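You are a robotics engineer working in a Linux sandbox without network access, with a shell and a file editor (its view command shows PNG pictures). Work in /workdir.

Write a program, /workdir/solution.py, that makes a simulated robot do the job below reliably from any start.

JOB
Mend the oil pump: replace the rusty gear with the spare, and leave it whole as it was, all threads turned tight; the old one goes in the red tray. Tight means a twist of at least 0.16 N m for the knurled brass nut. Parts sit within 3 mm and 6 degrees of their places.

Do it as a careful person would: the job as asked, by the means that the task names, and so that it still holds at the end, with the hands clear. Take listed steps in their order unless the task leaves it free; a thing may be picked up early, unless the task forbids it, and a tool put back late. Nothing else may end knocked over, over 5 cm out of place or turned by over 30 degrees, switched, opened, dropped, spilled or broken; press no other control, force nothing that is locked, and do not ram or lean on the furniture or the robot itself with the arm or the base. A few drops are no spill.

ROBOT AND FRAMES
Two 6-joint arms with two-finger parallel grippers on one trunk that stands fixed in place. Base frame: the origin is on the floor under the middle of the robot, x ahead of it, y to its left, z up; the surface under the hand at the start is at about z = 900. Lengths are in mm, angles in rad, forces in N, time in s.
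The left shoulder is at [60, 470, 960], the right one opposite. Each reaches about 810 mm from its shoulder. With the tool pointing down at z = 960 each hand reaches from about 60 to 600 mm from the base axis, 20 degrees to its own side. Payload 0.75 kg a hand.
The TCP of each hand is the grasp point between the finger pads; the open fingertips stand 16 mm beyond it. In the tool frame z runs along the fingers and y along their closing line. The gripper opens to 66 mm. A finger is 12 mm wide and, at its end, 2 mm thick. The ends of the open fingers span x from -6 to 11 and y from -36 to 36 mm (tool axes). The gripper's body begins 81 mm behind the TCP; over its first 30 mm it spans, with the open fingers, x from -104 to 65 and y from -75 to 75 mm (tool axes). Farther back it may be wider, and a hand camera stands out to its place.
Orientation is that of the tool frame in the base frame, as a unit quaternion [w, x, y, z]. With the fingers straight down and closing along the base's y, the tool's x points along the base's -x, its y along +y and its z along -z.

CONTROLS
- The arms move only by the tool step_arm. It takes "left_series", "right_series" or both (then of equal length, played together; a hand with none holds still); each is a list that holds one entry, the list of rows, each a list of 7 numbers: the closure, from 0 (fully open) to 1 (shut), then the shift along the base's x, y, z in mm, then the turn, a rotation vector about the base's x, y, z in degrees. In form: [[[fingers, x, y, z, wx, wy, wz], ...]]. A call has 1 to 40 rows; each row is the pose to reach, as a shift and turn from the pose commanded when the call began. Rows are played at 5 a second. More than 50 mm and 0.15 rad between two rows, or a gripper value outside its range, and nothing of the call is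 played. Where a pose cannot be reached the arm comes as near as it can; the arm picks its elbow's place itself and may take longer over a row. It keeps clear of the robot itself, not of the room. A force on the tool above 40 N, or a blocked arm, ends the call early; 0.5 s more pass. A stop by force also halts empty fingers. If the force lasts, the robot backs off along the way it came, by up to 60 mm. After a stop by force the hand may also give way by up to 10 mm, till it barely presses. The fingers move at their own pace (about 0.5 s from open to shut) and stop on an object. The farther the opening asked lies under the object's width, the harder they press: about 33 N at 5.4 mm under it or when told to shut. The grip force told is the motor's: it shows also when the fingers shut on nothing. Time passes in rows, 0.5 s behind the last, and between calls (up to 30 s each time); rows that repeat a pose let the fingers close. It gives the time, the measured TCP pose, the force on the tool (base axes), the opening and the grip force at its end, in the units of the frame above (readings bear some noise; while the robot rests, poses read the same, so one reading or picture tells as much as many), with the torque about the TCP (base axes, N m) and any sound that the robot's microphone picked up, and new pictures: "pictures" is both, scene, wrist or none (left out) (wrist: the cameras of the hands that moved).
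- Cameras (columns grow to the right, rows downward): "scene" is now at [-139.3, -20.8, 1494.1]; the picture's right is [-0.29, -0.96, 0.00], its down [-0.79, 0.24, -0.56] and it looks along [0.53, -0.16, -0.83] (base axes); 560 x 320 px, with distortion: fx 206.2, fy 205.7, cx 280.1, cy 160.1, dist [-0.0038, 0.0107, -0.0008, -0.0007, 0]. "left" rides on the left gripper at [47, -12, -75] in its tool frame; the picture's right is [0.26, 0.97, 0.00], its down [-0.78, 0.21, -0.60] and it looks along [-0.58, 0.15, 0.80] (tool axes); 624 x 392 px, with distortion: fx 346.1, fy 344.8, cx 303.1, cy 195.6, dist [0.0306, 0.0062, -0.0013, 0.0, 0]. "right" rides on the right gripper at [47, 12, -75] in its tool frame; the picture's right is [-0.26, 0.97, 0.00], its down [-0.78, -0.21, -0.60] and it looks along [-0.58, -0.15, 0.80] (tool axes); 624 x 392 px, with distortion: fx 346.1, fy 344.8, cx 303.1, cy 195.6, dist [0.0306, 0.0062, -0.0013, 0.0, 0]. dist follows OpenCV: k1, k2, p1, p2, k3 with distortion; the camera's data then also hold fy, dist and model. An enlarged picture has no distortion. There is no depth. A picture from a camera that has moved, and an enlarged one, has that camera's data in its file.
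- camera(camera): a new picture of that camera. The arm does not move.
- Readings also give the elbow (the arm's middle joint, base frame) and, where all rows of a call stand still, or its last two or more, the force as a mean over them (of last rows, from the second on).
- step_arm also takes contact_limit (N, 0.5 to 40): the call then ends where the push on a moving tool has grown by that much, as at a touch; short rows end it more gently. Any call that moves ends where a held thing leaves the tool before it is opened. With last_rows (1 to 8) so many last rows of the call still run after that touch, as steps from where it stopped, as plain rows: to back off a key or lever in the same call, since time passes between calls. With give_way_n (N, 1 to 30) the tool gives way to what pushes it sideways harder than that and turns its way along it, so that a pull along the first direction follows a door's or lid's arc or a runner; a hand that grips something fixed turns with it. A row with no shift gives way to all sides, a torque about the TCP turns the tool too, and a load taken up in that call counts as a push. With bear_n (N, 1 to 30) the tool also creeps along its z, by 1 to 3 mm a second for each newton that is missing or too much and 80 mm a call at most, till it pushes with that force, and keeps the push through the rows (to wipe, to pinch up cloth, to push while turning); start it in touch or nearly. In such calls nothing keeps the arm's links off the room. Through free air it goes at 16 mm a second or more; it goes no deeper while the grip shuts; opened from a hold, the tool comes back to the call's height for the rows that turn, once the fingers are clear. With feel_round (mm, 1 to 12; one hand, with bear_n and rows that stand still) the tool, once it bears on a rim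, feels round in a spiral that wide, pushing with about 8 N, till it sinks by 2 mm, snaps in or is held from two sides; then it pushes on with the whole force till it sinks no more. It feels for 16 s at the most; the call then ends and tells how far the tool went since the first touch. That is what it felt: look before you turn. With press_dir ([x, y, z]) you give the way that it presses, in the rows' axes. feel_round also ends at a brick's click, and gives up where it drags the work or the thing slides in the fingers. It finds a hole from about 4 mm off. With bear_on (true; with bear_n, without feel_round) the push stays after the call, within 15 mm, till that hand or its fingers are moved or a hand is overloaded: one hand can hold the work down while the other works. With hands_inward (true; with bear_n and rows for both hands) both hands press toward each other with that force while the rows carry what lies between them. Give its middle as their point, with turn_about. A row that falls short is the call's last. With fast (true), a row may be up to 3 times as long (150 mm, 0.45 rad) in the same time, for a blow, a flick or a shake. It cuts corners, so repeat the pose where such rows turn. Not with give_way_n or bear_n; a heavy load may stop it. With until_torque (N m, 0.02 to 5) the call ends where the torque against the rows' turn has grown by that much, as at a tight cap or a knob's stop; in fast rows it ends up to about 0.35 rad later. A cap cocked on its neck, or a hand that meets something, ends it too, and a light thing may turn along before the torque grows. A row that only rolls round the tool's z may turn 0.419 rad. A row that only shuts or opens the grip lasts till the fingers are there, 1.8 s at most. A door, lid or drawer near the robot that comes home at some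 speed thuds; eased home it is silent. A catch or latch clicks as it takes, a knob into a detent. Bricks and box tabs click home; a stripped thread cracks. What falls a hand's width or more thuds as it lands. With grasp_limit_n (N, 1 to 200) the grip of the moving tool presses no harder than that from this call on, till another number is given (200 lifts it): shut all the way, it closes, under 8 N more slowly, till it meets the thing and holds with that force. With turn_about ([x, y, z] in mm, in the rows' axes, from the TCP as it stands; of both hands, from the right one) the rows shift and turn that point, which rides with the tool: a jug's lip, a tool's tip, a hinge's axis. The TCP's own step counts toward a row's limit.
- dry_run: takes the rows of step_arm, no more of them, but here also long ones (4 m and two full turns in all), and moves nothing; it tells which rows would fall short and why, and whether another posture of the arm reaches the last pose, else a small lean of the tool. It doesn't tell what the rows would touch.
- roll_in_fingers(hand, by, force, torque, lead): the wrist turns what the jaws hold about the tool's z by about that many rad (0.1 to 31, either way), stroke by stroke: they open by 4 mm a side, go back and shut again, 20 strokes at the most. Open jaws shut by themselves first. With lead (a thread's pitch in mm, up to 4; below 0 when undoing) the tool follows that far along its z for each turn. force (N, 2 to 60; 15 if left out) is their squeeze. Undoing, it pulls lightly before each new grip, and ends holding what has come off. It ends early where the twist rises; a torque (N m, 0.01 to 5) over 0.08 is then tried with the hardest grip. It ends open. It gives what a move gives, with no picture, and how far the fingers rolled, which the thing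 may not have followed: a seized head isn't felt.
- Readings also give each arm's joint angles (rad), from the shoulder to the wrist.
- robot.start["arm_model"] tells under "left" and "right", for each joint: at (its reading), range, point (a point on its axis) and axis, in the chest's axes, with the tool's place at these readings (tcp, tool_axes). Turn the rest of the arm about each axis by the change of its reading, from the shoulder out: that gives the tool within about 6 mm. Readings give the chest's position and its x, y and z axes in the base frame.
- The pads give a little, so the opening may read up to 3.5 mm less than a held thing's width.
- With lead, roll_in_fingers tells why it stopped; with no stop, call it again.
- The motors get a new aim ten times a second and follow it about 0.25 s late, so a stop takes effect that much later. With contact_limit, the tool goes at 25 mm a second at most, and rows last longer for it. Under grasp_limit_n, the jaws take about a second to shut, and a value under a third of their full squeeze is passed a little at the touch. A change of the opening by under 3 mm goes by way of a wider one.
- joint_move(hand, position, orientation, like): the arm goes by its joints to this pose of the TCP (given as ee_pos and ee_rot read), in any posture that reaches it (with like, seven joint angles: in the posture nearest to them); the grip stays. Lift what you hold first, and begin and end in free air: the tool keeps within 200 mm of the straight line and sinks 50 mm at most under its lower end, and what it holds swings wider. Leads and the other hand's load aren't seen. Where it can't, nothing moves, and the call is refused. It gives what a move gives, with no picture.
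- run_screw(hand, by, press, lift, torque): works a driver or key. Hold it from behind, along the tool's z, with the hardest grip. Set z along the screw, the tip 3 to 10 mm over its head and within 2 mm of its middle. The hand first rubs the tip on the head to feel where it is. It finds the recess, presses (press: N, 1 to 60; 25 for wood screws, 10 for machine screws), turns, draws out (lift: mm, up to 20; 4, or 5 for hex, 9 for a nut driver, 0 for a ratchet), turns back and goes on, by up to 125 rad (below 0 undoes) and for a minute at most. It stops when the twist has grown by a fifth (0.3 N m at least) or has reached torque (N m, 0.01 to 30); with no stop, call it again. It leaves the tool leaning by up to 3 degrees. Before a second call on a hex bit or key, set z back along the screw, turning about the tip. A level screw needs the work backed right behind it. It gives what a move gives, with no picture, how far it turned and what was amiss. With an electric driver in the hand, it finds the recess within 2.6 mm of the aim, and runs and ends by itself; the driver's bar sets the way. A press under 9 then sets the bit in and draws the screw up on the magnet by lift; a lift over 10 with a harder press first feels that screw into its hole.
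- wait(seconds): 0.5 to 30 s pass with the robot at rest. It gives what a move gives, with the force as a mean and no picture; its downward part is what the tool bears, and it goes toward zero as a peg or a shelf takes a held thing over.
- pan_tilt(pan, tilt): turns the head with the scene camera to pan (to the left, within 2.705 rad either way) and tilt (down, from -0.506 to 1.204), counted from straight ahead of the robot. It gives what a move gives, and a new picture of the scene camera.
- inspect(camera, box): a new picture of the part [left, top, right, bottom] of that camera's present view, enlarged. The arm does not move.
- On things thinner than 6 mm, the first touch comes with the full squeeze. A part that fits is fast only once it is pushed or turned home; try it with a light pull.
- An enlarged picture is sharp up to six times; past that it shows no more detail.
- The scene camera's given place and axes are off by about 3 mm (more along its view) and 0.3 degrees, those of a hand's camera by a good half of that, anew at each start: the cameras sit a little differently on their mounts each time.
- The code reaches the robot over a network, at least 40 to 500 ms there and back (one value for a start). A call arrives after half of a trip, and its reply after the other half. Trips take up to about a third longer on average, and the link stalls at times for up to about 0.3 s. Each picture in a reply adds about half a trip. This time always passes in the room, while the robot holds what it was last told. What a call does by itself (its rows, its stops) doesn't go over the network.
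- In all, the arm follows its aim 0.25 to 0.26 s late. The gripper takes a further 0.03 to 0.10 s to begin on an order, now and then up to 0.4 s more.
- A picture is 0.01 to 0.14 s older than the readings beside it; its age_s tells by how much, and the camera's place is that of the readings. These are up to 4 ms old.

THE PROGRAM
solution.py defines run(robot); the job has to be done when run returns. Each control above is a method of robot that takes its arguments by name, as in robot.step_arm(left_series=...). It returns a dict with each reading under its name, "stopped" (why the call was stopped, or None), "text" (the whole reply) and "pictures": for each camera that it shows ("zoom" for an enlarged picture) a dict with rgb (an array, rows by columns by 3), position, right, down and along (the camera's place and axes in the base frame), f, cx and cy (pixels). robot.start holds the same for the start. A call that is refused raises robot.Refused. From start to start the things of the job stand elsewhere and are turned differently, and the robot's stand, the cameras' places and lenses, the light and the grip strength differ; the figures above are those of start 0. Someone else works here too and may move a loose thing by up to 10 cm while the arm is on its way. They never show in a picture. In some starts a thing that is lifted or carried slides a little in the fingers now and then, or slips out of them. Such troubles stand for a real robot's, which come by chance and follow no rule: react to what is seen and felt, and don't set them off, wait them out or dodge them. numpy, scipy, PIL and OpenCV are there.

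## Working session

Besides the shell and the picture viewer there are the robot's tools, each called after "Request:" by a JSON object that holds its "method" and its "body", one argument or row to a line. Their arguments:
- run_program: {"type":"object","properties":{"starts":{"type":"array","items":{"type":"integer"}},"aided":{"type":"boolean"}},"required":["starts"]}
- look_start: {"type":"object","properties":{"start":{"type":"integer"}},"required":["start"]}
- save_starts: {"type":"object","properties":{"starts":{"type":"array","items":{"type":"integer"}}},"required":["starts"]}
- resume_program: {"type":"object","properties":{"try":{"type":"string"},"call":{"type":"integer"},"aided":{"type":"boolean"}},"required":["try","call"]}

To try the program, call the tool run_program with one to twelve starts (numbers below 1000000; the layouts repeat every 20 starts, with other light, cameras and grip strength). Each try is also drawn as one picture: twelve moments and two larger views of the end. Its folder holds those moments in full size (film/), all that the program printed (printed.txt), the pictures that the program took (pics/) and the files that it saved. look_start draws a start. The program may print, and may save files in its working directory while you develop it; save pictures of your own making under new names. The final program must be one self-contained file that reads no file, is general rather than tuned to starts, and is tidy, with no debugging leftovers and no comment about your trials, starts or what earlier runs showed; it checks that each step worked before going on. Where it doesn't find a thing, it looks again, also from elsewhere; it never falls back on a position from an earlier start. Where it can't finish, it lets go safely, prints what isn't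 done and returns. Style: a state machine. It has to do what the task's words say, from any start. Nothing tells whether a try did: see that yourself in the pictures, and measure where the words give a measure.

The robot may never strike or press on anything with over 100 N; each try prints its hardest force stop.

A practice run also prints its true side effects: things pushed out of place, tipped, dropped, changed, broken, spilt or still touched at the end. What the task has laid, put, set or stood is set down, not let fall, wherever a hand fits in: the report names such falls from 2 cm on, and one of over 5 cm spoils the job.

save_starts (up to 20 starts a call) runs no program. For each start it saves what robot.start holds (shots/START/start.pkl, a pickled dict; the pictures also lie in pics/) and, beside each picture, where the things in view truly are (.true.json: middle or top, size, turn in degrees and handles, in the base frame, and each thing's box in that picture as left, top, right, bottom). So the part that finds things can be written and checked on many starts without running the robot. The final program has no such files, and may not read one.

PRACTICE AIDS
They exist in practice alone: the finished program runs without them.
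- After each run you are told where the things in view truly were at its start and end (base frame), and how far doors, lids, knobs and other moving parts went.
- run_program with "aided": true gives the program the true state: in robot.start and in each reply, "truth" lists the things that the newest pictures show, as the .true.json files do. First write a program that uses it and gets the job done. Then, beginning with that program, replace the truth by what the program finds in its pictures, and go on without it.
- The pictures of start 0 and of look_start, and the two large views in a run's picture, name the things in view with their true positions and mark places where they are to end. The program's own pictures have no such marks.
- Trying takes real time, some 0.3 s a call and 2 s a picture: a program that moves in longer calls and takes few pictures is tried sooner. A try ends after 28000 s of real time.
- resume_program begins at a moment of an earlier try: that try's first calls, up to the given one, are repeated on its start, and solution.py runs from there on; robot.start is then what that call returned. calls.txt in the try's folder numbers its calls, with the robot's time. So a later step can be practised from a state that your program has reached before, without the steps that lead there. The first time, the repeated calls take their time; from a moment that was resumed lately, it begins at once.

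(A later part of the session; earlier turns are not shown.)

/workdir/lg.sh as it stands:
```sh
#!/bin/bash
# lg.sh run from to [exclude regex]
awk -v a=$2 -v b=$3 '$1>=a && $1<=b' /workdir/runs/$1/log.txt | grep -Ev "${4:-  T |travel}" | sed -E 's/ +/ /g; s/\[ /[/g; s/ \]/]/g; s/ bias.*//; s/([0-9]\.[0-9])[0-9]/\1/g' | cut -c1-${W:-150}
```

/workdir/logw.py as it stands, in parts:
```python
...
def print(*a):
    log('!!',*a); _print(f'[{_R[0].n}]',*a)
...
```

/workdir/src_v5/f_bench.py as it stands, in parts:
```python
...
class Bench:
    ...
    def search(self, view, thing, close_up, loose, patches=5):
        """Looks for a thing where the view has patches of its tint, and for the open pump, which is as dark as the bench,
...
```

```bash
cd /workdir; grep -n "==\|sweep" runs/020_start47/log.txt | cut -c1-120| head -60; cat runs/020_start47/printed.txt | tail -20;  awk '$1>=1400' runs/020_start47/log.txt | grep -E "screw|again|gauge|anchor|==|SETB|sweep|undo" | sed -E 's/ +/ /g' | cut -c1-120 | awk 'NR<90'
```

```text
1:   0    0.0 == SURVEY  cpu 1
16:  16   20.0 == UNDO_NUT nut 1 cpu 9
17:  16   20.0   right sweep lean 0 range 5.70
66:  79  130.8 == UNDO_NUT nut 2 cpu 13
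67:  79  130.8   right sweep lean 6 range 2.66
154: 198  353.5 == UNDO_NUT nut 3 cpu 18
155: 198  353.5   right sweep lean 0 range 5.70
209: 266  476.8 == UNDO_NUT nut 4 cpu 22
210: 266  476.8   right sweep lean 18 range 1.33
379: 501  846.1 == LIFT_COVER cover cpu 28
407: 528  884.8 == SCRAP_GEAR rusty gear cpu 32
471: 585  980.8 == FIT_GEAR spare cpu 58
552: 654 1086.2 == FIT_COVER cover cpu 66
622: 715 1174.5 == FIT_NUT nut 1 cpu 71
623: 715 1174.5   right sweep lean 0 range 5.70
699: 798 1309.2 == FIT_NUT nut 2 cpu 74
700: 798 1309.2   right sweep lean 6 range 2.66
834: 951 1601.5 == FIT_NUT nut 3 cpu 81
835: 951 1601.5   right sweep lean 0 range 5.70
911:1034 1740.7 == FIT_NUT nut 4 cpu 85
912:1034 1740.7   right sweep lean 18 range 1.33
1172:1341 2288.1 == TIGHTEN nut 1 cpu 95
1173:1341 2288.1   right sweep lean 0 range 5.70
1191:1360 2318.4 == TIGHTEN nut 2 cpu 97
1192:1360 2318.4   right sweep lean 6 range 2.66
1218:1387 2362.6 == TIGHTEN nut 3 cpu 100
1219:1387 2362.6   right sweep lean 0 range 5.70
1234:1403 2384.1 == TIGHTEN nut 4 cpu 103
1235:1403 2384.1   right sweep lean 18 range 1.33
1461:1677 2813.6 == TIGHTEN nut 4 cpu 109
1462:1677 2813.6   right sweep lean 18 range 1.33
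1813:2114 3524.2 == TIGHTEN nut 4 cpu 119
1814:2114 3524.2   right sweep lean 18 range 1.33
1843:2147 3581.5 == TIGHTEN nut 4 cpu 122
1844:2147 3581.5   right sweep lean 18 range 1.33
1862:2167 3612.6 == INSPECT  cpu 126
1876:2174 3624.8 == FINISH  cpu 127
[1674] TIGHTEN: the nut 4 does not get tight
[2111] TIGHTEN: the nut 4 does not get tight
[2144] TIGHTEN: the right arm stopped: stopped in row 2 (right hand): the held thing left the tool; the commanded pose is now the measured one
[2175] The pump is mended and the rusty gear is in the red tray.
1403 2384.1 anchor 243 0.70 s1 saw [ 0.24 -0.12 -0.23 0.17 -0.04 0.12] took [ 0.06 0.03 -0.04 0.02 -0.02 0.02]
1403 2384.1 gauge nut 3 57 0.86 [ 0.09 0.4 -1.53 0.03 -0.14 -0.66]
1403 2384.1 == TIGHTEN nut 4 cpu 103
1403 2384.1 right sweep lean 18 range 1.33
1406 2390.2 anchor 242 0.73 s3 saw [-0.39 0.07 0.34 0.09 0.51 -0.05] took [-0.7 0.1 -0.07 0.04 0.14 -0.01]
1406 2390.2 gauge nut 4 57 0.83 [-0.17 -0. 0.62 -0.09 -0.2 -0.77]
1408 2392.1 anchor 256 0.66 s1 saw [-0.07 -0.06 -0.2 -0.01 0.16 0.17] took [-0.05 -0.02 -0.14 -0.02 0.02 0.07]
1422 2414.5 screw rise -0.07 twist 0.24 rolled 0.8 [-0.04 0.47 1.29] [14.3 14. 3.9] 20.2
1423 2415.6 again 0.20
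1424 2416.4 screw rise -0.10 twist 0.19 rolled 0.9 [0.2 0.5 1.39] [14.3 13.4 2.9] 21.1
1425 2417.2 screw rise -0.13 twist 0.10 rolled 0.5 [-0.07 0.15 1.45] [13.3 13.5 3.5] 21.0
1426 2417.9 screw rise -0.16 twist 0.03 rolled 0.7 [0.16 0.24 1.48] [ 0.5 1.3 -0.2] 20.6
1427 2418.9 screw rise -0.23 twist 0.19 rolled 2.2 [1.8 0.78 1.23] [-7.5 -9.3 0.4] 20.7
1428 2419.9 screw rise -0.26 twist 0.09 rolled 2.5 [2.21 0.59 1.09] [-11.4 -14.8 0.5] 20.7
1429 2420.9 screw rise -0.26 twist 0.10 rolled 2.4 [2.11 0.5 1.07] [-11.4 -13. 0.3] 20.7
1434 2428.6 screw rise -0.33 twist 0.20 rolled 0.8 [ 0.14 0.96 -0.21] [12.7 9.9 3.6] 20.3
1435 2429.4 screw rise -0.36 twist 0.22 rolled 0.2 [-0. 0.4 -0.3] [14.2 13.9 3.9] 20.9
1436 2430.2 screw rise -0.39 twist 0.13 rolled 0.4 [ 0.13 0.55 -0.14] [12.5 13.2 4.4] 21.1
1437 2430.9 screw rise -0.42 twist 0.00 rolled 0.9 [ 0.65 0.84 -0.23] [ 1.6 2.5 -2.8] 20.9
1438 2431.9 screw rise -0.49 twist 0.15 rolled 0.9 [ 0.91 0.37 -0.15] [-10.8 -12.3 0.2] 20.7
1439 2433.0 screw rise -0.52 twist 0.13 rolled 1.1 [ 1.22 0.38 -0.28] [-11.3 -12.8 -0.3] 20.8
1440 2433.8 screw rise -0.53 twist 0.09 rolled 1.3 [ 1.41 0.4 -0.24] [-10.8 -13.4 -0.5] 20.8
1449 2450.3 screw rise -0.60 twist 0.08 rolled 3.7 [0.82 3.49 0.95] [14.1 11.5 5.7] 20.2
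1450 2451.1 screw rise -0.63 twist 0.18 rolled 5.0 [1.68 4.64 1.05] [11.2 9.5 6. ] 20.3
1459 2466.8 screw rise -0.70 twist 0.17 rolled 1.1 [ 0.24 1.17 -0.21] [13.3 11.9 5.9] 20.6
1460 2467.7 screw rise -0.73 twist 0.21 rolled 1.4 [0.58 1.31 0.07] [13.5 11.7 5.6] 21.0
1461 2468.5 screw rise -0.76 twist 0.13 rolled 1.7 [1.02 1.16 0.65] [12.3 11.1 6.3] 20.9
1462 2469.3 screw rise -0.79 twist 0.04 rolled 1.9 [1.15 1.36 0.86] [5.6 6. 1.6] 20.7
1463 2470.3 screw rise -0.86 twist 0.16 rolled 3.2 [2.8 1.11 1.02] [-10.3 -12. -1. ] 20.9
1464 2471.1 screw rise -0.89 twist 0.07 rolled 3.5 [3.21 0.7 1.27] [-10.4 -11.8 -0.5] 21.3
1465 2471.8 screw rise -0.89 twist 0.09 rolled 3.7 [3.4 0.73 1.14] [-10.7 -12.8 -0.3] 21.0
1475 2489.7 screw rise -0.96 twist 0.13 rolled 4.0 [0.74 3.49 1.96] [14.5 12.4 5.3] 20.2
1476 2490.4 screw rise -0.99 twist 0.14 rolled 5.3 [1.98 4.43 2.25] [12.3 10.1 5.4] 20.5
1485 2506.1 screw rise -1.06 twist 0.17 rolled 4.6 [1.14 4.29 1.27] [12.8 11.9 6.1] 20.2
1493 2520.5 screw rise -1.13 twist 0.17 rolled 1.1 [0.05 0.86 0.99] [13.4 12.3 5.6] 20.3
1494 2521.5 screw rise -1.16 twist 0.19 rolled 1.4 [0.29 1. 1.28] [10.3 9.3 4. ] 20.4
1495 2522.3 screw rise -1.19 twist 0.11 rolled 1.7 [0.53 1.16 1.65] [12.8 12. 5. ] 21.2
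1496 2523.2 screw rise -1.22 twist 0.03 rolled 1.8 [0.75 1.04 1.86] [12. 12.4 5.1] 20.7
1497 2524.4 screw rise -1.29 twist 0.22 rolled 3.2 [2.6 1.19 1.72] [-10.9 -13.4 0.4] 20.7
1498 2525.3 screw rise -1.32 twist 0.13 rolled 2.8 [2.32 0.59 1.79] [-3.8 -6.3 -0.8] 21.0
1499 2526.0 screw rise -1.33 twist 0.14 rolled 2.7 [2.2 0.51 1.84] [-10. -11.6 0.9] 21.0
1511 2544.6 screw rise -1.36 twist 0.08 rolled 3.2 [ 0.2 3.66 -1.04] [14.5 10.7 6.6] 20.8
1512 2545.4 screw rise -1.39 twist 0.06 rolled 2.7 [ 0.38 3.17 -0.9 ] [13.4 11.2 6.4] 20.1
1513 2546.2 screw rise -1.42 twist 0.23 rolled 3.8 [ 1.23 4.01 -0.59] [11.1 8.9 7.5] 20.1
1514 2547.0 screw rise -1.45 twist 0.20 rolled 5.1 [ 2.66 4.88 -0.73] [8.9 7.8 7.8] 20.6
1524 2563.1 screw rise -1.52 twist 0.15 rolled 3.6 [0.65 2.88 2.77] [14.9 11.5 4.4] 20.2
1525 2563.9 screw rise -1.55 twist 0.25 rolled 4.7 [1.38 3.74 3.24] [11.9 9.2 5.3] 20.2
1526 2565.0 again 0.12
1535 2580.6 screw rise -1.58 twist 0.12 rolled 3.5 [-0. 3.97 -0.85] [14.5 11.8 6.9] 21.4
1536 2581.4 screw rise -1.61 twist 0.08 rolled 3.7 [ 0.78 3.98 -0.5 ] [13.3 11.9 6.2] 19.9
1537 2582.2 screw rise -1.64 twist 0.19 rolled 4.0 [ 1.52 4.02 -0.4 ] [12.8 9.9 7.7] 19.9
1538 2583.0 screw rise -1.67 twist 0.16 rolled 5.0 [ 2.74 4.49 -0.15] [2.5 0.2 4.7] 20.4
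1546 2597.7 screw rise -1.73 twist 0.12 rolled 1.5 [ 0.15 1.67 -0.3 ] [13.8 12.4 5.9] 20.3
1547 2598.5 screw rise -1.76 twist 0.20 rolled 1.5 [ 0.48 1.62 -0.13] [13.3 12. 5.9] 20.7
1548 2599.4 screw rise -1.79 twist 0.09 rolled 2.0 [0.91 1.79 0.42] [9. 7.7 2.8] 20.8
1549 2600.2 screw rise -1.82 twist 0.08 rolled 2.1 [1.25 1.56 0.76] [9.8 9.6 4.9] 20.7
1550 2600.9 screw rise -1.85 twist 0.02 rolled 3.0 [2.38 1.76 0.64] [-10.9 -10.8 0.6] 20.4
1551 2601.9 screw rise -1.92 twist 0.14 rolled 5.6 [5.5 1.43 0.68] [-10.4 -14.7 -1. ] 20.5
1561 2619.2 screw rise -1.99 twist 0.11 rolled 4.0 [1.23 3.99 0.17] [12.1 11. 5.6] 20.2
1570 2634.5 screw rise -2.06 twist 0.12 rolled 4.6 [1.02 4.2 1.84] [13.7 11. 5.7] 20.0
1578 2649.2 screw rise -2.13 twist 0.07 rolled 4.2 [0.73 3.69 2.25] [15. 13.2 3.9] 19.9
1588 2665.2 screw rise -2.16 twist 0.09 rolled 4.3 [ 0.5 4.66 -0.65] [13.7 10.4 7.3] 20.6
1597 2681.4 screw rise -2.23 twist 0.11 rolled 4.2 [1.12 4.2 0.25] [13.5 11. 6. ] 20.2
1607 2697.7 screw rise -2.30 twist 0.09 rolled 5.9 [1.63 5.5 1.45] [13.3 10. 6.5] 20.2
1615 2712.7 screw rise -2.37 twist 0.11 rolled 4.4 [1.34 3.88 1.47] [14.6 11.4 5.2] 20.3
1624 2727.8 screw rise -2.44 twist 0.10 rolled 12.1 [ 3.67 11.27 2.55] [-3.1 -5.4 6.8] 15.5
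1636 2745.3 screw rise -2.51 twist 0.08 rolled 3.3 [ 0.92 3.38 -0.04] [14.3 12.8 6.4] 20.3
1637 2746.1 screw rise -2.54 twist 0.19 rolled 4.5 [1.68 4.32 0.28] [10.9 8.6 7.9] 20.3
1646 2761.3 screw rise -2.57 twist 0.12 rolled 4.4 [ 0.3 5.06 -1.44] [15.4 11.3 5.9] 20.8
1656 2778.2 screw rise -2.60 twist 0.10 rolled 4.1 [ 0.4 4.56 -0.84] [14.5 11.6 6.3] 20.8
1665 2794.1 screw rise -2.67 twist 0.13 rolled 4.6 [1.15 3.98 2.08] [13.6 12.1 4.1] 20.0
1674 2809.2 screw rise -2.74 twist 0.10 rolled 4.3 [1.13 4.39 0.06] [12.3 10.5 6.1] 20.4
1677 2813.6 == TIGHTEN nut 4 cpu 109
1677 2813.6 right sweep lean 18 range 1.33
1680 2819.5 anchor 231 0.71 s2 saw [ 0.15 -0.17 -0.32 0.06 0.29 0.19] took [-0.02 -0.01 -0.42 -0.02 0.08 0.08]
1680 2819.5 gauge nut 4 58 0.82 [-0.2 0.03 0.82 -0.13 -0.24 -0.8 ]
1682 2821.4 anchor 249 0.65 s4 saw [-0.08 -0.15 0.48 -0.01 0.13 0.25] took [-0.04 -0.06 0.23 -0.01 0.02 0.09]
1697 2850.0 screw rise -0.07 twist 0.06 rolled 3.5 [0.68 3.34 0.83] [13.1 11. 6.2] 20.2
1698 2850.8 screw rise -0.10 twist 0.25 rolled 4.6 [1.53 4.29 0.85] [11.8 8.8 5.8] 20.0
1699 2851.8 again 0.18
1708 2867.0 screw rise -0.13 twist 0.06 rolled 8.6 [0.45 8.32 2.35] [11.9 9. 4.9] 19.2
1716 2881.8 screw rise -0.20 twist 0.10 rolled 4.3 [0.98 4.04 1.23] [13.6 11.2 4.7] 20.2
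1726 2898.1 screw rise -0.27 twist 0.08 rolled 4.0 [0.99 3.84 0.94] [15. 13.5 4.7] 20.0
1737 2915.0 screw rise -0.34 twist 0.10 rolled 5.4 [1.36 5.26 0.7 ] [12.2 9.9 6. ] 20.3
1746 2930.8 screw rise -0.41 twist 0.09 rolled 5.5 [1.58 5.44 0.23] [14. 10.6 6.1] 20.1
1755 2945.9 screw rise -0.48 twist 0.09 rolled 4.6 [1.29 4.24 1.14] [13.7 11.1 5. ] 19.9
1764 2961.4 screw rise -0.55 twist -0.02 rolled 12.4 [ 3.62 12.4 0.14] [ 1.8 -2.2 11.1] 13.9
1773 2976.5 screw rise -0.62 twist -0.00 rolled 14.7 [ 4.32 13.43 4.29] [ 2.5 -0.8 8.1] 10.7
1781 2990.6 screw rise -0.65 twist 0.02 rolled 7.1 [0.43 7.23 0.74] [11.6 8.6 6.5] 19.8
```

```bash
cd /workdir; cat > st7.py <<'E'
import glob,re,numpy as np
rows=[]
for d in sorted(glob.glob('runs/01[89]_*')+glob.glob('runs/020_*')):
    lean=None;state=None; free={}; tt=[]
    for l in open(d+'/log.txt'):
        if '==' in l: state=l.split('==')[1].split()[0]; tt.append([l.split('==')[1].split('cpu')[0].strip(),None,[]])
        m=re.search(r'sweep lean (\d+)',l)
        if m: lean=int(m[1]); tt[-1][1]=lean
        m=re.search(r'screw rise (\S+) twist (\S+)',l)
        if m and state=='FIT_NUT' and float(m[1])>1.5: free.setdefault(lean,[]).append(float(m[2]))
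        if m and state=='TIGHTEN': tt[-1][2].append(m[2][1:])
        m=re.search(r'again (\S+)',l)
        if m and state=='TIGHTEN': tt[-1][2].append('a'+m[1][1:])
    print(d[5:],' '.join(f'L{k}:{np.mean(v):.3f}±{np.std(v):.3f}' for k,v in sorted(free.items())), '|', ' ; '.join(f'L{b} '+' '.join(c[:9]) for a,b,c in tt if a.startswith('TIGHT') and len(c)>3))
E
python st7.py
```

```text
018_start20  | 
018_start21 L0:0.025±0.026 L12:0.022±0.028 L24:-0.017±0.033 | L0 .22 .14 .07 .43 a.34 ; L24 .20 .08 0.01 .22 .10 0.03 0.01 .19 .09
018_start23 L0:0.038±0.019 | 
018_start24 L0:0.013±0.020 | L0 .14 .26 a.17 .31 a.25
018_start25  | 
018_start26 L0:0.021±0.012 L12:0.033±0.040 L18:0.000±0.030 | 
018_start27 L0:0.021±0.018 L6:0.048±0.022 L18:-0.026±0.028 | 
018_start29 L0:0.011±0.024 L18:0.009±0.028 | 
018_start30 L0:0.021±0.021 | 
018_start35 L0:0.022±0.021 L12:0.013±0.017 | L0 .12 .07 .09 .29 a.21
018_start36 L0:0.021±0.024 L18:0.033±0.027 | 
018_start37 L0:0.026±0.020 L6:0.035±0.023 | 
019_start22 L0:0.027±0.020 L12:0.021±0.031 | L0 .23 a.17 .43 a.30 ; L12 .21 .04 .27 a.28
019_start28 L0:0.017±0.019 | 
019_start31 L0:0.023±0.018 L18:0.001±0.029 | L0 .24 a.21 .39 a.27
019_start32 L0:0.028±0.020 | L0 .24 a.18 .37 a.30
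019_start33 L0:0.028±0.018 L12:0.044±0.032 | L0 .07 .16 .36 a.28 ; L0 .18 .10 .22 .43 a.33
019_start34 L0:0.023±0.020 | L0 .25 a.17 .15 .15 .39 a.35 ; L0 .08 .09 .38 a.31
019_start38 L0:0.029±0.021 L18:0.022±0.024 | 
019_start39 L0:0.024±0.016 L12:0.010±0.027 | 
019_start40 L0:0.019±0.023 L12:0.020±0.027 | L0 .25 a.18 .39 a.28
019_start45 L0:0.024±0.020 L12:0.020±0.024 | 
019_start50 L0:0.016±0.018 | 
019_start55 L0:0.021±0.025 L12:0.019±0.030 | L0 .13 .04 .39 a.33
020_start41 L0:0.022±0.026 L12:0.019±0.030 L18:0.007±0.032 | L0 .07 .15 .34 a.27 ; L0 .18 .12 .11 .38 a.31 ; L24 0.09 .18 .14 .08 .08 .32 a.27
020_start42 L0:0.020±0.023 L12:0.036±0.024 | L0 .25 a.18 .27 a.23 ; L0 0.04 .22 .02 .09 .29 a.27 ; L12 .17 .08 .11 .30 a.27
020_start43 L0:0.036±0.026 | L0 .26 a.17 .21 .31 a.28
020_start44 L0:0.021±0.023 | L0 .24 a.19 .30 a.29
020_start46 L0:0.022±0.022 L18:-0.030±0.024 | L0 .20 .11 .19 .27 a.21
020_start47 L0:0.030±0.023 L6:0.036±0.022 L18:-0.011±0.019 | L18 .24 a.20 .19 .10 .03 .19 .09 .10 .20 ; L18 .06 .25 a.18 .06 .10 .08 .10 .09 .09
020_start48 L0:0.014±0.023 | L0 .24 a.21 .05 .32 a.25
020_start49 L0:0.030±0.019 L18:0.008±0.018 | 
020_start51 L0:0.025±0.018 L18:0.018±0.032 | L0 .24 a.22 .44 a.31
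020_start52 L0:0.021±0.017 | L0 .19 .01 .44 a.34
020_start53 L0:0.029±0.018 L12:0.013±0.028 L18:-0.003±0.025 | L0 .11 .27 a.11 .32 a.22
020_start56 L0:0.021±0.030 L18:0.029±0.035 | 
```

```bash
cd /workdir; W=120 ./lg.sh 020_start47 1403 1476 "  T |travel|anchor"
```

```text
1403 2384.1 gauge nut 3 57 0.8 [0.0 0.4 -1.5 0.0 -0.1 -0.6]
1403 2384.1 == TIGHTEN nut 4 cpu 103
1403 2384.1 right sweep lean 18 range 1.3
1406 2390.2 gauge nut 4 57 0.8 [-0.1 -0. 0.6 -0.0 -0.2 -0.7]
1409 2395.1 settle [4.4 0.1 1.1] [0.1 -0.2 0.1]
1410 2397.7 settle [2.8 -0.2 2.3] [0.2 -0.2 0.0]
1411 2400.3 settle [0.5 -0.6 -4.8] [-0.4 0.3 -0.]
1412 2402.9 settle [0.0 1.1 -0.3] [0.0 0.0 0.0]
1414 2405.8 regrip [-0.6 1.6 -2.6] rise 0.0
1415 2408.6 settle [-1.0 0.6 3.2] [0.2 0.0 -0.1]
1416 2409.3 creep [-1.0 0.6 3.0]
1417 2410.1 creep [-0.9 0.8 -4.2]
1418 2411.0 creep [-1.1 0.7 -4.0]
1419 2411.8 creep [-0.5 0.9 4.1]
1420 2412.6 creep [-0.3 1.2 4.1]
1422 2414.5 screw rise -0.0 twist 0.2 rolled 0.8 [-0.0 0.4 1.2] [14.3 14. 3.9] 20.2
1423 2415.6 again 0.2
1424 2416.4 screw rise -0.1 twist 0.1 rolled 0.9 [0.2 0.5 1.3] [14.3 13.4 2.9] 21.1
1425 2417.2 screw rise -0.1 twist 0.1 rolled 0.5 [-0.0 0.1 1.4] [13.3 13.5 3.5] 21.0
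1426 2417.9 screw rise -0.1 twist 0.0 rolled 0.7 [0.1 0.2 1.4] [0.5 1.3 -0.2] 20.6
1427 2418.9 screw rise -0.2 twist 0.1 rolled 2.2 [1.8 0.7 1.2] [-7.5 -9.3 0.4] 20.7
1428 2419.9 screw rise -0.2 twist 0.0 rolled 2.5 [2.2 0.5 1.0] [-11.4 -14.8 0.5] 20.7
1429 2420.9 screw rise -0.2 twist 0.1 rolled 2.4 [2.1 0.5 1.0] [-11.4 -13. 0.3] 20.7
1431 2423.9 regrip [-0.9 3.0 -3.3] rise -0.3
1432 2426.5 settle [1. 0.5 -0.9] [-0.0 0.1 -0.2]
1434 2428.6 screw rise -0.3 twist 0.2 rolled 0.8 [0.1 0.9 -0.2] [12.7 9.9 3.6] 20.3
1435 2429.4 screw rise -0.3 twist 0.2 rolled 0.2 [-0. 0.4 -0.3] [14.2 13.9 3.9] 20.9
1436 2430.2 screw rise -0.3 twist 0.1 rolled 0.4 [0.1 0.5 -0.1] [12.5 13.2 4.4] 21.1
1437 2430.9 screw rise -0.4 twist 0.0 rolled 0.9 [0.6 0.8 -0.2] [1.6 2.5 -2.8] 20.9
1438 2431.9 screw rise -0.4 twist 0.1 rolled 0.9 [0.9 0.3 -0.1] [-10.8 -12.3 0.2] 20.7
1439 2433.0 screw rise -0.5 twist 0.1 rolled 1.1 [1.2 0.3 -0.2] [-11.3 -12.8 -0.3] 20.8
1440 2433.8 screw rise -0.5 twist 0.0 rolled 1.3 [1.4 0.4 -0.2] [-10.8 -13.4 -0.5] 20.8
1442 2436.9 regrip [0.1 2.2 -2.8] rise -0.5
1443 2439.6 settle [0.1 1.9 4.3] [0.3 -0.1 -0.2]
1444 2442.2 settle [0.5 1.9 1.6] [0.3 -0.1 -0.1]
1445 2444.8 settle [1.8 1.1 2.7] [0.3 -0.6 0.2]
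1446 2447.3 settle [1.1 0.5 4.6] [0.2 -0.1 0.1]
1447 2448.1 creep [2.6 2.4 0.4]
1449 2450.3 screw rise -0.6 twist 0.0 rolled 3.7 [0.8 3.4 0.9] [14.1 11.5 5.7] 20.2
1450 2451.1 screw rise -0.6 twist 0.1 rolled 5.0 [1.6 4.6 1.0] [11.2 9.5 6.] 20.3
1452 2453.3 regrip [2.5 2.5 1.5] rise -0.6
1453 2456.0 settle [1.5 3.1 4.7] [0.6 -0.6 -0.3]
1454 2458.6 settle [2.2 2.5 3.7] [0.7 -0.4 0.2]
1455 2461.2 settle [4.7 2.2 0.8] [0.4 -0.6 -0.1]
1456 2464.1 settle [2. 3.0 3.9] [0.5 -0.7 -0.1]
1457 2464.9 creep [1.3 2.6 -1.3]
1459 2466.8 screw rise -0.7 twist 0.1 rolled 1.1 [0.2 1.1 -0.2] [13.3 11.9 5.9] 20.6
1460 2467.7 screw rise -0.7 twist 0.2 rolled 1.4 [0.5 1.3 0.0] [13.5 11.7 5.6] 21.0
1461 2468.5 screw rise -0.7 twist 0.1 rolled 1.7 [1.0 1.1 0.6] [12.3 11.1 6.3] 20.9
1462 2469.3 screw rise -0.7 twist 0.0 rolled 1.9 [1.1 1.3 0.8] [5.6 6. 1.6] 20.7
1463 2470.3 screw rise -0.8 twist 0.1 rolled 3.2 [2.8 1.1 1.0] [-10.3 -12. -1.] 20.9
1464 2471.1 screw rise -0.8 twist 0.0 rolled 3.5 [3.2 0.7 1.2] [-10.4 -11.8 -0.5] 21.3
1465 2471.8 screw rise -0.8 twist 0.0 rolled 3.7 [3.4 0.7 1.1] [-10.7 -12.8 -0.3] 21.0
1467 2475.7 regrip [2.6 3.2 2.2] rise -0.9
1468 2478.2 settle [2.5 1.9 4.0] [0.4 -0.7 0.0]
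1469 2480.9 settle [2.6 2.9 4.4] [0.5 -0.4 0.1]
1470 2483.5 settle [4.2 3.0 2.8] [0.7 -0.8 -0.4]
1471 2486.1 settle [2.4 1.5 4.5] [0.7 -0.6 0.2]
1472 2486.9 creep [2.9 1.9 2.0]
1473 2487.7 creep [2.8 1.9 1.8]
1475 2489.7 screw rise -0.9 twist 0.1 rolled 4.0 [0.7 3.4 1.9] [14.5 12.4 5.3] 20.2
1476 2490.4 screw rise -0.9 twist 0.1 rolled 5.3 [1.9 4.4 2.2] [12.3 10.1 5.4] 20.5
```

```bash
cd /workdir; cat runs/020_start48/printed.txt | tail -30; W=170 ./lg.sh 020_start48 640 900 "  T |travel|probe|screw|regrip|creep" | head -150
```

```text
[270] LIFT_COVER: test release
[649] FIT_NUT: test release
[650] the nut 4 slipped out of the fingers
[839] FIT_NUT: the nut 4 has not taken the thread
[884] FIT_NUT: the fingers shut to 14 mm on the nut 4
[948] FIT_NUT: the fingers shut to 0 mm on the nut 4
[970] FIT_NUT: the fingers shut to 13 mm on the nut 4
[975] FIT_NUT: the right hand finds no grasp on the nut 4
[1001] TIGHTEN: the fingers shut to 0 mm on the nut 1
[1026] TIGHTEN: the fingers shut to 0 mm on the nut 1
[1040] TIGHTEN: the right arm stopped: stopped in row 8 (right hand): the force on the tool passed its limit at 45 N (the readings are from after the stop); the commanded pose is now the measured one
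[1103] Not done: FIT_NUT nut 4
 642 1024.6 watch nut 4 31 0.4 slid 45 0.7 [-1.8 -0.3 2.1 -0.7 -1.3 1.5]
 642 1024.6 anchor 127 0.5 s3 saw [0.0 -0.6 0.2 0.2 -0.0 -0.5] took [0.0 -0.1 0.1 0.0 0.0 -0.2]
 642 1024.6 line_up [2.5 0.7 -8.6 0.8 -0.4 2.1]
 643 1027.6 settle [0.1 -1.4 3.1] [-0.0 -0.0 -0.0]
 644 1030.2 settle [0.6 1.3 2.5] [0.4 -0.0 -0.1]
 645 1032.7 settle [0.7 0.6 2.3] [0.0 -0.1 -0.0]
 646 1035.3 settle [-0.2 -0.3 -1.9] [-0.2 0.0 0.1]
 647 1035.3 watch nut 4 40 0.6 slid 40 0.6 [0.0 0.0 0.0 -0.0 0.0 0.]
 647 1035.3 anchor 111 0.5 s1 saw [0.0 -0.3 -0.3 -0.0 0.1 -0.1] took [0.0 -0.1 -0.1 -0.0 0.0 -0.0]
 647 1035.3 line_up [-0.2 -0.2 -1.7 -0.2 0.0 0.2]
 649 1037.7 !! FIT_NUT: test release
 650 1038.7 !! the nut 4 slipped out of the fingers
 653 1042.6 == FIND nut 4 cpu 65
 657 1049.9 anchor 247 0.7 s3 saw [-0.9 -0.3 0.8 0.2 -0.2 0.2] took [-0.5 -0.0 0.6 0.0 -0.0 0.1]
 657 1049.9 gauge nut 4 5 0.0 [0.1 0.0 5.2 -0.0 0.1 0.2]
 660 1055.1 identify nut 4 at [438. -15. 909.]: 21 0.4 [433.8 -16.2 910.6] 90
 661 1055.1 identify nut 4 at [360. -70. 909.]: 0 0.0 
 662 1055.1 identify nut 4 at [338. -182. 909.]: 0 0.0 
 663 1055.1 identify nut 4 at [420. -200. 909.]: 14 0.6 [368.9 -181.1 955.2] 0
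 664 1055.1 identify nut 4 at [295. -112. 909.]: 2 0.4 [294.9 -112.3 910.8] 90
 664 1055.1 == FIT_NUT nut 4 cpu 67
 664 1055.1 right sweep lean 0 range 5.7
 666 1061.9 sight nut 4 25 0.5 [7.1 3.7 -2.5 -0.9 0.0 -3.1]
 666 1061.9 identify nut 4 at [442. -12. 909.]: 35 0.6 [438.4 -18.3 913.8] 93
 669 1065.7 sight nut 4 46 0.6 [0.2 0.3 -0.9 2.7 -1.9 0.6]
 669 1065.7 s1 took [-0.1 -0.1 -0.9 -0.0 0.0 0.] thing [0.7 0.5 -3.4 0.4 -2.4 0.6]
 669 1065.7 right picks nut 4 lean 0 ROUGH roll -0.6 effort 35
 671 1067.3 sight nut 4 53 0.6 [-1.1 -0.5 1.5 3.4 0.8 0.6]
 671 1067.3 s1 took [-0.1 -0.1 -0.8 -0.0 0.0 0.] thing [-0.7 -0.4 -0.2 1.7 -1.0 0.2]
 672 1070.3 settle [0.5 -0.0 1.6] [0.3 -0.4 -0.0]
 675 1072.0 watch nut 4 43 0.5 slid 51 0.6 [0.6 0.2 -0.8 -2.6 -4.0 -2.0]
 676 1073.7 park nut 4 at [356. -268. 911.] tilts (np.float64(90.0), np.float64(100.0))
 678 1086.6 watch nut 4 5 0.0 slid 17 0.3 [-3.7 5.0 0.0 1.0 24.2 -8.6]
 680 1087.7 watch nut 4 4 0.0 slid 29 0.5 [-5.4 -1.1 2.4 -3.0 22.2 -15.8]
 694 1100.0 sight nut 4 40 0.6 [-0.1 0.4 3.7 3.7 0.5 3.9]
 694 1100.0 s2 took [-0.5 -0.4 -0.8 -0.0 0.1 -0.0] thing [1.2 0.3 0.5 4.1 -1.7 4.0]
 697 1106.0 sight nut 4 33 0.7 [-0.9 -0.3 5.2 3.3 -1.2 5.3]
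 697 1106.0 s1 took [-0.1 -0.0 -0.3 -0.0 0.0 0.] thing [1.5 0.9 -0.9 0.4 5.8 4.5]
 700 1110.2 sight nut 4 46 0.6 [1.8 0.0 0.2 1.9 2.1 -0.2]
 700 1110.2 s0 took [-0.0 -0.0 -0.1 -0.0 0.0 -0.] thing [1.8 0.1 -0.3 1.3 3.7 -0.6]
 700 1110.2 right picks nut 4 lean 90 roll 1.1 effort 30
 702 1111.8 sight nut 4 54 0.6 [0.6 0.4 -1.2 -0.5 0.9 -0.0]
 702 1111.8 s1 took [0.2 0.1 0.5 0.0 -0.0 0.] thing [0.8 0.3 0.0 -1.3 4.5 -0.1]
 703 1114.8 settle [-2.5 -2.0 -2.6] [-0.2 0.3 -0.0]
 704 1117.4 settle [0.2 0.2 -0.4] [0.0 -0.1 -0.2]
 706 1118.4 watch nut 4 38 0.4 slid 46 0.5 [-1.0 -0.1 1.5 -0.2 1.3 1.1]
 707 1120.0 park nut 4 at [360. -251. 911.] tilts (np.float64(90.0), np.float64(100.0))
 709 1135.9 watch nut 4 52 0.6 slid 52 0.6 [0.0 -0.0 0.0 -0. 0.0 -0.2]
 711 1136.9 watch nut 4 52 0.6 slid 51 0.6 [-0.0 -0.0 0.0 -0. 0.0 -0.2]
 724 1147.5 sight nut 4 43 0.6 [-0.7 0.7 3.2 -1.2 -0.1 2.1]
 724 1147.5 s0 took [-0.1 -0.1 -0.3 -0.0 0.0 0.] thing [-1.0 -0.0 1.4 1.1 -2.7 1.7]
 727 1155.6 sight nut 4 32 0.6 [-1.8 -1.3 1.3 -5.2 -0.0 -2.3]
 727 1155.6 s0 took [-0.0 -0.0 -0.0 -0.0 0.0 0.] thing [-1.0 -1. -0.3 -5.5 -0.7 -2.8]
 730 1159.2 sight nut 4 45 0.6 [0.9 -0.7 1.9 4.1 0.6 1.8]
 730 1159.2 s0 took [-0.0 -0.0 -0.1 -0.0 0.0 -0.] thing [1.1 -0.4 0.4 3.3 -0.8 1.6]
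 730 1159.2 right picks nut 4 lean -90 roll 0.9 effort 29
 732 1160.8 sight nut 4 59 0.7 [-0.2 -0.3 -0.1 1.1 1.0 0.1]
 732 1160.8 s0 took [0.0 0.0 0.0 0.0 -0.0 -0.] thing [-0.2 -0.3 0.0 1.2 1.3 0.2]
 733 1163.8 settle [-1.1 -0.5 -2.8] [-0.1 0.2 -0.0]
 734 1166.4 settle [0.2 0.3 -2.1] [-0.0 0.0 -0.2]
 735 1169.0 settle [-0.6 -0.7 -0.2] [-0.1 0.1 0.1]
 737 1170.0 watch nut 4 40 0.6 slid 47 0.6 [-0.1 -0.2 0.5 0.0 0.1 0.9]
 738 1171.6 park nut 4 at [368. -256. 911.] tilts (np.float64(90.0), np.float64(100.0))
 740 1177.8 watch nut 4 47 0.6 slid 55 0.7 [0.0 -0.1 0.0 0.0 0.0 -0.1]
 742 1178.7 watch nut 4 47 0.6 slid 55 0.7 [-0. -0.0 0.0 0. 0.0 -0.0]
 754 1188.4 sight nut 4 50 0.7 [-0.7 0.4 1.3 1.1 1.7 1.1]
 754 1188.4 s0 took [-0.1 -0.0 -0.2 -0.0 0.0 0.] thing [-0.5 0.3 0.1 -1.9 0.1 0.9]
 754 1188.4 relay nut 4 right -> right at [350. -270. 900.] tilts (7, -7)
 757 1191.9 sight nut 4 36 0.7 [-1.4 -0.9 1.2 -0.0 -0.7 -0.2]
 757 1191.9 s0 took [-0.0 -0.0 -0.0 -0.0 0.0 0.] thing [-1.0 -0.8 0.0 0.8 0.5 -0.4]
 760 1199.0 sight nut 4 41 0.6 [1.7 -0.1 -0.9 -0.3 -1.7 -0.0]
 760 1199.0 s0 took [0.1 0.1 0.1 0.0 -0.0 0.] thing [1.8 -0.1 0.2 -0.3 -2.2 0.0]
 760 1199.0 right picks nut 4 lean 60 roll 3.0 effort 110
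 762 1200.6 sight nut 4 51 0.6 [0. 0.4 -0.2 0.2 0.0 0.5]
 762 1200.6 s0 took [0.0 0.0 0.1 0.0 -0.0 0.] thing [0.0 0.4 0.1 0.0 -0.4 0.2]
 763 1203.5 settle [-2.0 -0.8 -4.0] [-0.2 0.3 -0.0]
 764 1206.1 settle [0.0 -0.2 -1.6] [-0.1 -0.0 -0.1]
 765 1208.7 settle [-0.1 1.0 -0.1] [0.1 0.2 -0.0]
 767 1209.7 watch nut 4 39 0.5 slid 44 0.6 [-0.0 0.7 0.3 -0.0 -0.2 0.2]
 771 1221.1 watch nut 4 33 0.5 slid 40 0.5 [-1.3 0.0 2.1 0.6 -2.9 -0.1]
 773 1223.2 watch nut 4 39 0.5 slid 39 0.5 [-0.0 0.0 0.0 -0. 0.0 -0.0]
 787 1237.6 sight nut 4 54 0.7 [-2.1 -1.0 -0.2 -0.0 0.2 -1.8]
 787 1237.6 s1 took [0.9 0.7 1.6 0.2 -0.1 0.0] thing [-1.4 -0.3 1.8 -0.0 0. -2.5]
 790 1241.5 sight nut 4 56 0.8 [1.2 1.7 1.1 -0.6 0.8 1.0]
 790 1241.5 s0 took [0.0 -0. -0.2 -0.0 0.0 0.0] thing [1.5 2.1 0.2 -0.0 0.0 0.2]
 790 1241.5 right picks nut 4 lean 0 roll 0.0 effort 0
 792 1243.2 sight nut 4 69 0.9 [0.1 -0.3 -0.0 -1.1 0.3 0.9]
 792 1243.2 s0 took [0.0 0.0 -0.0 0.0 -0. -0.] thing [0.2 0. -0.0 -0.0 -0. 0.1]
 793 1246.2 settle [-1.1 4.1 -1.7] [-12.5 -8.1 -12.6]
 794 1248.8 settle [-0.3 0.4 -5.0] [-12.2 -6.6 -13.4]
 795 1251.3 settle [1.9 2.4 -4.3] [-12.1 -6.5 -13.3]
 796 1253.9 settle [0.9 1.8 -4.9] [-12.1 -6.3 -13.6]
 799 1255.7 watch nut 4 22 0.4 slid 35 0.6 [-0.9 2.4 0.1 -8.7 0.2 1.9]
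 803 1266.9 watch nut 4 30 0.5 slid 33 0.7 [-0.1 -0.1 -0.0 -0.0 -0.0 0.0]
 803 1266.9 anchor 207 0.5 s3 saw [1.7 0.8 2.0 0.1 -0.1 -0.] took [1.4 0.6 2.0 0.2 -0.3 0.0]
 803 1266.9 line_up [1.6 24.3 -22.2 10.8 10.1 1.9]
 804 1269.7 settle [1.9 27.0 -4.8] [11.6 9.5 1.6]
 805 1272.3 settle [-7.2 24.8 1.2] [10.4 9.2 1.5]
 806 1274.9 settle [-7.2 24.7 2.4] [10.4 8.9 1.5]
 807 1277.5 settle [-8.1 24.1 4.3] [10.4 8.9 1.5]
 810 1279.2 watch nut 4 26 0.5 slid 41 0.7 [-0.3 1.8 0.0 -6.4 -0.4 0.7]
 810 1279.2 anchor 209 0.6 s2 saw [-0.2 -0.0 -0.3 -0.0 -0.1 0.1] took [-0.1 -0.0 -0.2 -0.0 -0.0 0.0]
 810 1279.2 line_up [-8.3 26.1 1.1 15.2 13.5 2.0]
 811 1280.5 settle [-6.8 24.0 2.0] [12.9 11.7 2.1]
 812 1283.0 settle [-6.5 23.2 -0.2] [12.5 11.7 2.0]
 813 1285.6 settle [-7.1 24.4 -2.0] [12.6 11.8 2.1]
 814 1288.2 settle [-5.9 24.9 0.2] [12.7 11.5 2.1]
 815 1288.2 watch nut 4 40 0.7 slid 42 0.7 [-0.0 0.0 -0.0 -0.0 -0.0 -0.0]
 815 1288.2 anchor 194 0.5 s2 saw [0.0 0.0 -0.4 -0.1 -0.0 0.0] took [-0. -0.0 -0.1 -0.0 -0.0 0.0]
 815 1288.2 line_up [-5.9 25.0 0.4 12.8 11.5 2.1]
 816 1291.1 settle [-6.7 23.6 -1.8] [12.4 11.8 2.1]
 817 1293.7 settle [-7.2 23.3 -3.1] [12.3 11.9 2.2]
 818 1296.2 settle [-6.1 24.4 -2.3] [12.5 11.7 2.2]
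 819 1298.8 settle [-7.0 23.8 -2.1] [12.3 11.9 2.1]
 824 1302.6 nut rests at 4.2
 825 1305.2 wriggle 0 [8.4 -25.0 1.] [-7.8 -11.9 -3.1]
 832 1314.2 first [-2.7 22.1 5.7] [-5.5 -9.3 -1.3] [0.1 0.0 0.0] 19.9
 839 1320.2 !! FIT_NUT: the nut 4 has not taken the thread
 842 1323.9 == FIT_NUT nut 4 cpu 107
 842 1323.9 park nut 4 at [359. -259. 901.] tilts (7, -7)
 844 1332.7 watch nut 4 42 0.7 slid 44 0.7 [0.0 0.0 0. 0.0 0.0 -0.0]
 846 1333.6 watch nut 4 42 0.7 slid 44 0.7 [0.0 0.0 -0.0 0.0 0.0 -0.0]
 864 1348.4 sight nut 4 1 0.0 [9.3 6.0 9.3 1.7 -0.0 -1.]
 864 1348.4 identify nut 4 at [357. -297. 927.]: 14 0.2 [341.8 -293.7 908.1] 92
 864 1348.4 identify nut 4 at [330. -290. 909.]: 44 0.6 [331.7 -292.8 910.8] 93
 867 1353.6 anchor 345 0.6 s2 saw [0.1 -1.0 0.8 0.0 0.0 0.1] took [0.0 -0.7 0.6 -0.0 -0.0 0.0]
 867 1353.6 right sweep lean 0 range 5.7
 869 1361.2 sight nut 4 28 0.6 [-2.3 -3.6 5.0 -1.7 -0.9 -2.1]
 869 1361.2 s0 took [-0.0 -0. -0.0 -0. 0. -0.] thing [-0.8 -2.0 0.9 -1.0 -5.8 -2.6]
 872 1365.7 sight nut 4 51 0.7 [-0.7 0.8 1.7 6.2 3.2 3.5]
 872 1365.7 s1 took [-0.2 -0.1 -0.5 -0.0 0.0 0.] thing [-0.1 0.7 -1.3 11.4 -0.7 4.1]
 872 1365.7 right picks nut 4 lean -96 roll -1.4 effort 37
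 874 1367.6 sight nut 4 56 0.7 [-0.5 0.2 1.7 -1.0 0.0 -0.1]
 874 1367.6 s1 took [-0.2 -0.0 -0.3 -0.0 0.0 0.] thing [-0.4 0.1 -0.1 1.5 -1.6 -0.1]
 875 1370.6 settle [2.7 23.0 -14.6] [-10.8 15.2 5.6]
 876 1373.1 settle [3.0 19.9 -12.9] [-9.4 14.5 4.4]
 877 1375.7 settle [4.0 19.6 -12.1] [-9.4 14.2 4.8]
 878 1378.3 settle [4.2 19.4 -12.1] [-9.4 14.3 4.5]
 884 1383.2 !! FIT_NUT: the fingers shut to 14 mm on the nut 4
 887 1387.7 == FIT_NUT nut 4 cpu 119
 887 1387.7 right sweep lean 0 range 5.7
 890 1397.5 sight nut 4 24 0.5 [-10.5 -7.3 -1.0 -5.4 -3.5 -7.2]
 890 1397.5 identify nut 4 at [320. -300. 909.]: 25 0.5 [321.2 -299.6 909.8] 93
 890 1397.5 identify nut 4 at [430. -90. 909.]: 11 0.5 [357.2 -188.6 967.0] 88
 890 1397.5 identify nut 4 at [402. -120. 909.]: 0 0.0 
 893 1400.7 sight nut 4 27 0.4 [-0.9 0.0 1.5 -1.3 1. 5.1]
 893 1400.7 identify nut 4 at [321. -300. 910.]: 40 0.6 [319.2 -303.3 915.2] 90
 893 1400.7 s2 took [-0.3 -0.1 -0.5 -0.0 0.0 0.] thing [-2.5 -15.4 0.5 110.0 -11.0 -60.4]
 896 1405.5 sight nut 4 52 0.7 [-0.2 0.4 1.5 2.0 -0.5 1.7]
 896 1405.5 s0 took [-0.1 -0.1 -0.2 -0.0 0.0 -0.] thing [-0.2 0.1 0.2 1.8 0.5 1.6]
```

```bash
cd /workdir; ls runs/020_start48 | grep -v "^v_" | head; sed -n 783,796p runs/020_start48/calls.txt | cut -c1-260; cat logw.py; awk '$1>=785 && $1<=795' runs/020_start48/log.txt | cut -c1-250
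```

```text
calls.txt
ck_0.b64
ck_1002.b64
ck_1027.b64
ck_1042.b64
ck_1059.b64
ck_1074.b64
ck_1095.b64
ck_1102.b64
ck_12.b64
783 1233.7 s step_arm
784 1235.0 s step_arm
785 1236.0 s step_arm
786 1237.6 s step_arm
787 1237.6 s camera
788 1238.7 s step_arm
789 1241.5 s step_arm
790 1241.5 s camera
791 1243.2 s step_arm
792 1243.2 s camera
793 1246.2 s step_arm
794 1248.8 s step_arm
795 1251.3 s step_arm
796 1253.9 s step_arm
import pickle as _pk, io as _io, zlib as _zl, base64 as _b64, time as _tm
UNITS=np.r_[1,1,1,[1/DEG]*3]
_LOG=open('log.txt','w'); _R=[None]; _print=print
def log(*a):
    _print(f'{_R[0].n:4d} {_R[0].t:6.1f}',*a,file=_LOG,flush=True)
def print(*a):
    log('!!',*a); _print(f'[{_R[0].n}]',*a)
class _P(_pk.Pickler):
    def persistent_id(s,o):
        if o is _R[0]: return 'robot'
        if isinstance(o,View): return 'none'
        if isinstance(o,(type,Kind)):
            for k,v in globals().items():
                if v is o and o.__module__==Kind.__module__: return k
class _U(_pk.Unpickler):
    def persistent_load(s,k): return _R[0] if k=='robot' else None if k=='none' else globals()[k]
def checkpoint(job):
    g=job.bench.ground; job.bench.ground=None
    b=_io.BytesIO(); _P(b).dump(job); job.bench.ground=g
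    r=None if g is None else (g.roughness()*255).astype(np.uint8), None if g is None else g.shown
    open(f'ck_{_R[0].n}.b64','wb').write(_b64.b64encode(_zl.compress(_pk.dumps((b.getvalue(),r,_R[0].n)))))
def restore(txt):
    b,(rough,shown),n=_pk.loads(_zl.decompress(_b64.b64decode(txt))); job=_U(_io.BytesIO(b)).load(); _R[0].n=n
    if rough is not None:
        g=Map.__new__(Map); x,y=np.meshgrid(np.arange(120,800,Map.CELL),np.arange(-800,700,Map.CELL),indexing='ij')
        g.points=np.dstack([x,y,np.full(x.shape,BENCH)]); g.shown=shown; g.roughness=lambda: rough.astype(np.float32)/255; job.bench.ground=g
    return job
def log_state(job,state,thing):
    log('==',state.name,thing.name if thing else '',f'cpu {_tm.process_time():.0f}'); checkpoint(job); _R[0].save()
class Logged:
    def __init__(s,r):
        s._r=r; s.start=r.start; s.Refused=r.Refused; s.log=[('start',{},s._strip(r.start))]; s.n=0; s.t=r.start.get('t',0); _R[0]=s; s.top=0
    def _strip(s,d):
        o=dict(d)
        if 'pictures' in o: o['pictures']={k:{a:b for a,b in p.items() if a!='rgb'} for k,p in o['pictures'].items()}
        return o
    def __getattr__(s,n):
        f=getattr(s._r,n)
        def g(**k):
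            r=f(**k); s.n+=1; s.t=r.get('t',s.t); s.log.append((n,k,s._strip(r)))
            if n=='camera' and 'truth' in r:
                log('        T',*[f"{t['name'].split()[-1 if 'nut' in t['name'] or 'cover' in t['name'] else 0]}:{t['centre'][0]:.0f},{t['centre'][1]:.0f},{t['centre'][2]:.0f},y{t['yaw']:.0f},t{t['tilt']}" for t in r['truth'] if 'centre' in t and t['name'] in ('knurled brass nut','spare','rusty gear','pump cover','splined driving gear')])
            if 'text' in r and 'head pan' in r['text']:
                tail=[l for l in r['text'].split('head pan')[1].split('\n')[1:] if l.strip() and 'picture' not in l and 'truth' not in l]
                if tail: log('        >>',*[l[:160] for l in tail])
            return r
        return g
    def save(s): _pk.dump(s.log,open('log.pkl','wb'))
def show(view,part,T,others,name):
    s=2; im=cv2.resize((255*(view.rgb[:,:,::-1]/255.)**.8).astype(np.uint8),None,fx=s,fy=s,interpolation=cv2.INTER_CUBIC)
    e=Edges(view,part,T,others)
    if len(e.points):
        uv,n=e.image(T); n,t,w,sh=e.seek(T,2)
        for p,q,ww,ss,w0 in zip(uv,t,w,sh,e.weight):
            cv2.circle(im,tuple(((p+.5)*s*16-8).astype(int)),20,(255,0,255) if ss==0 else (0,255,0) if ww>.3*w0 and np.linalg.norm(p-q)<1 else (0,0,255),-1,cv2.LINE_AA,4)
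    cv2.putText(im,f'{_R[0].n} {name}',(5,30),0,1,(0,255,255),2); cv2.imwrite(f'v_{_R[0].n:04d}_{name}.jpg',im,[1,85])
 787 1237.6         T splined:341,-109,952,y-102,t0 spare:334,-144,941,y-176,t0 cover:337,-126,957,y-102,t0 nut:313,-68,962,y-13,t0 nut:346,-274,909,y39,t0 nut:292,-170,962,y157,t0 nut:362,-184,962,y-78,t0 rusty:494,120,928,y-43,t0
 787 1237.6     sight nut 4 54 0.78 [-2.11 -1.01 -0.23 -0.07  0.23 -1.84]
 787 1237.6       s1 took [ 0.94  0.73  1.67  0.27 -0.15  0.04] thing [-1.41 -0.39  1.81 -0.01  0.   -2.54]
 788 1238.7     right travel to [ 345. -273.  965.] room 20 of 1
 790 1241.5         T splined:341,-109,952,y-102,t0 spare:334,-144,941,y-176,t0 cover:337,-126,957,y-102,t0 nut:313,-68,962,y-13,t0 nut:346,-274,909,y39,t0 nut:292,-170,962,y157,t0 nut:362,-184,962,y-78,t0 rusty:494,120,928,y-43,t0
 790 1241.5     sight nut 4 56 0.88 [ 1.2   1.74  1.1  -0.64  0.85  1.06]
 790 1241.5       s0 took [ 0.06 -0.   -0.24 -0.01  0.02  0.01] thing [ 1.59  2.13  0.22 -0.01  0.01  0.23]
 790 1241.5   right picks nut 4 lean 0 roll 0.03 effort 0
 792 1243.2         T splined:341,-109,952,y-102,t0 spare:334,-144,941,y-176,t0 cover:337,-126,957,y-102,t0 nut:313,-68,962,y-13,t0 nut:346,-274,909,y39,t0 nut:292,-170,962,y157,t0 nut:362,-184,962,y-78,t0 rusty:494,120,928,y-43,t0
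 792 1243.2     sight nut 4 69 0.90 [ 0.14 -0.31 -0.05 -1.12  0.33  0.9 ]
 792 1243.2       s0 took [ 0.02  0.07 -0.02  0.02 -0.   -0.  ] thing [ 0.21  0.   -0.06 -0.02 -0.    0.17]
 793 1246.2       settle [-1.17  4.11 -1.73] [-12.57  -8.13 -12.66] bias [0. 0. 0. 0. 0. 0.]
 794 1248.8       settle [-0.39  0.49 -5.05] [-12.22  -6.61 -13.48] bias [ 20.   -17.16  11.1  -20.   -20.    20.  ]
 795 1251.3       settle [ 1.94  2.46 -4.32] [-12.1   -6.57 -13.31] bias [ 20.   -20.    19.04 -20.   -20.    20.  ]
```

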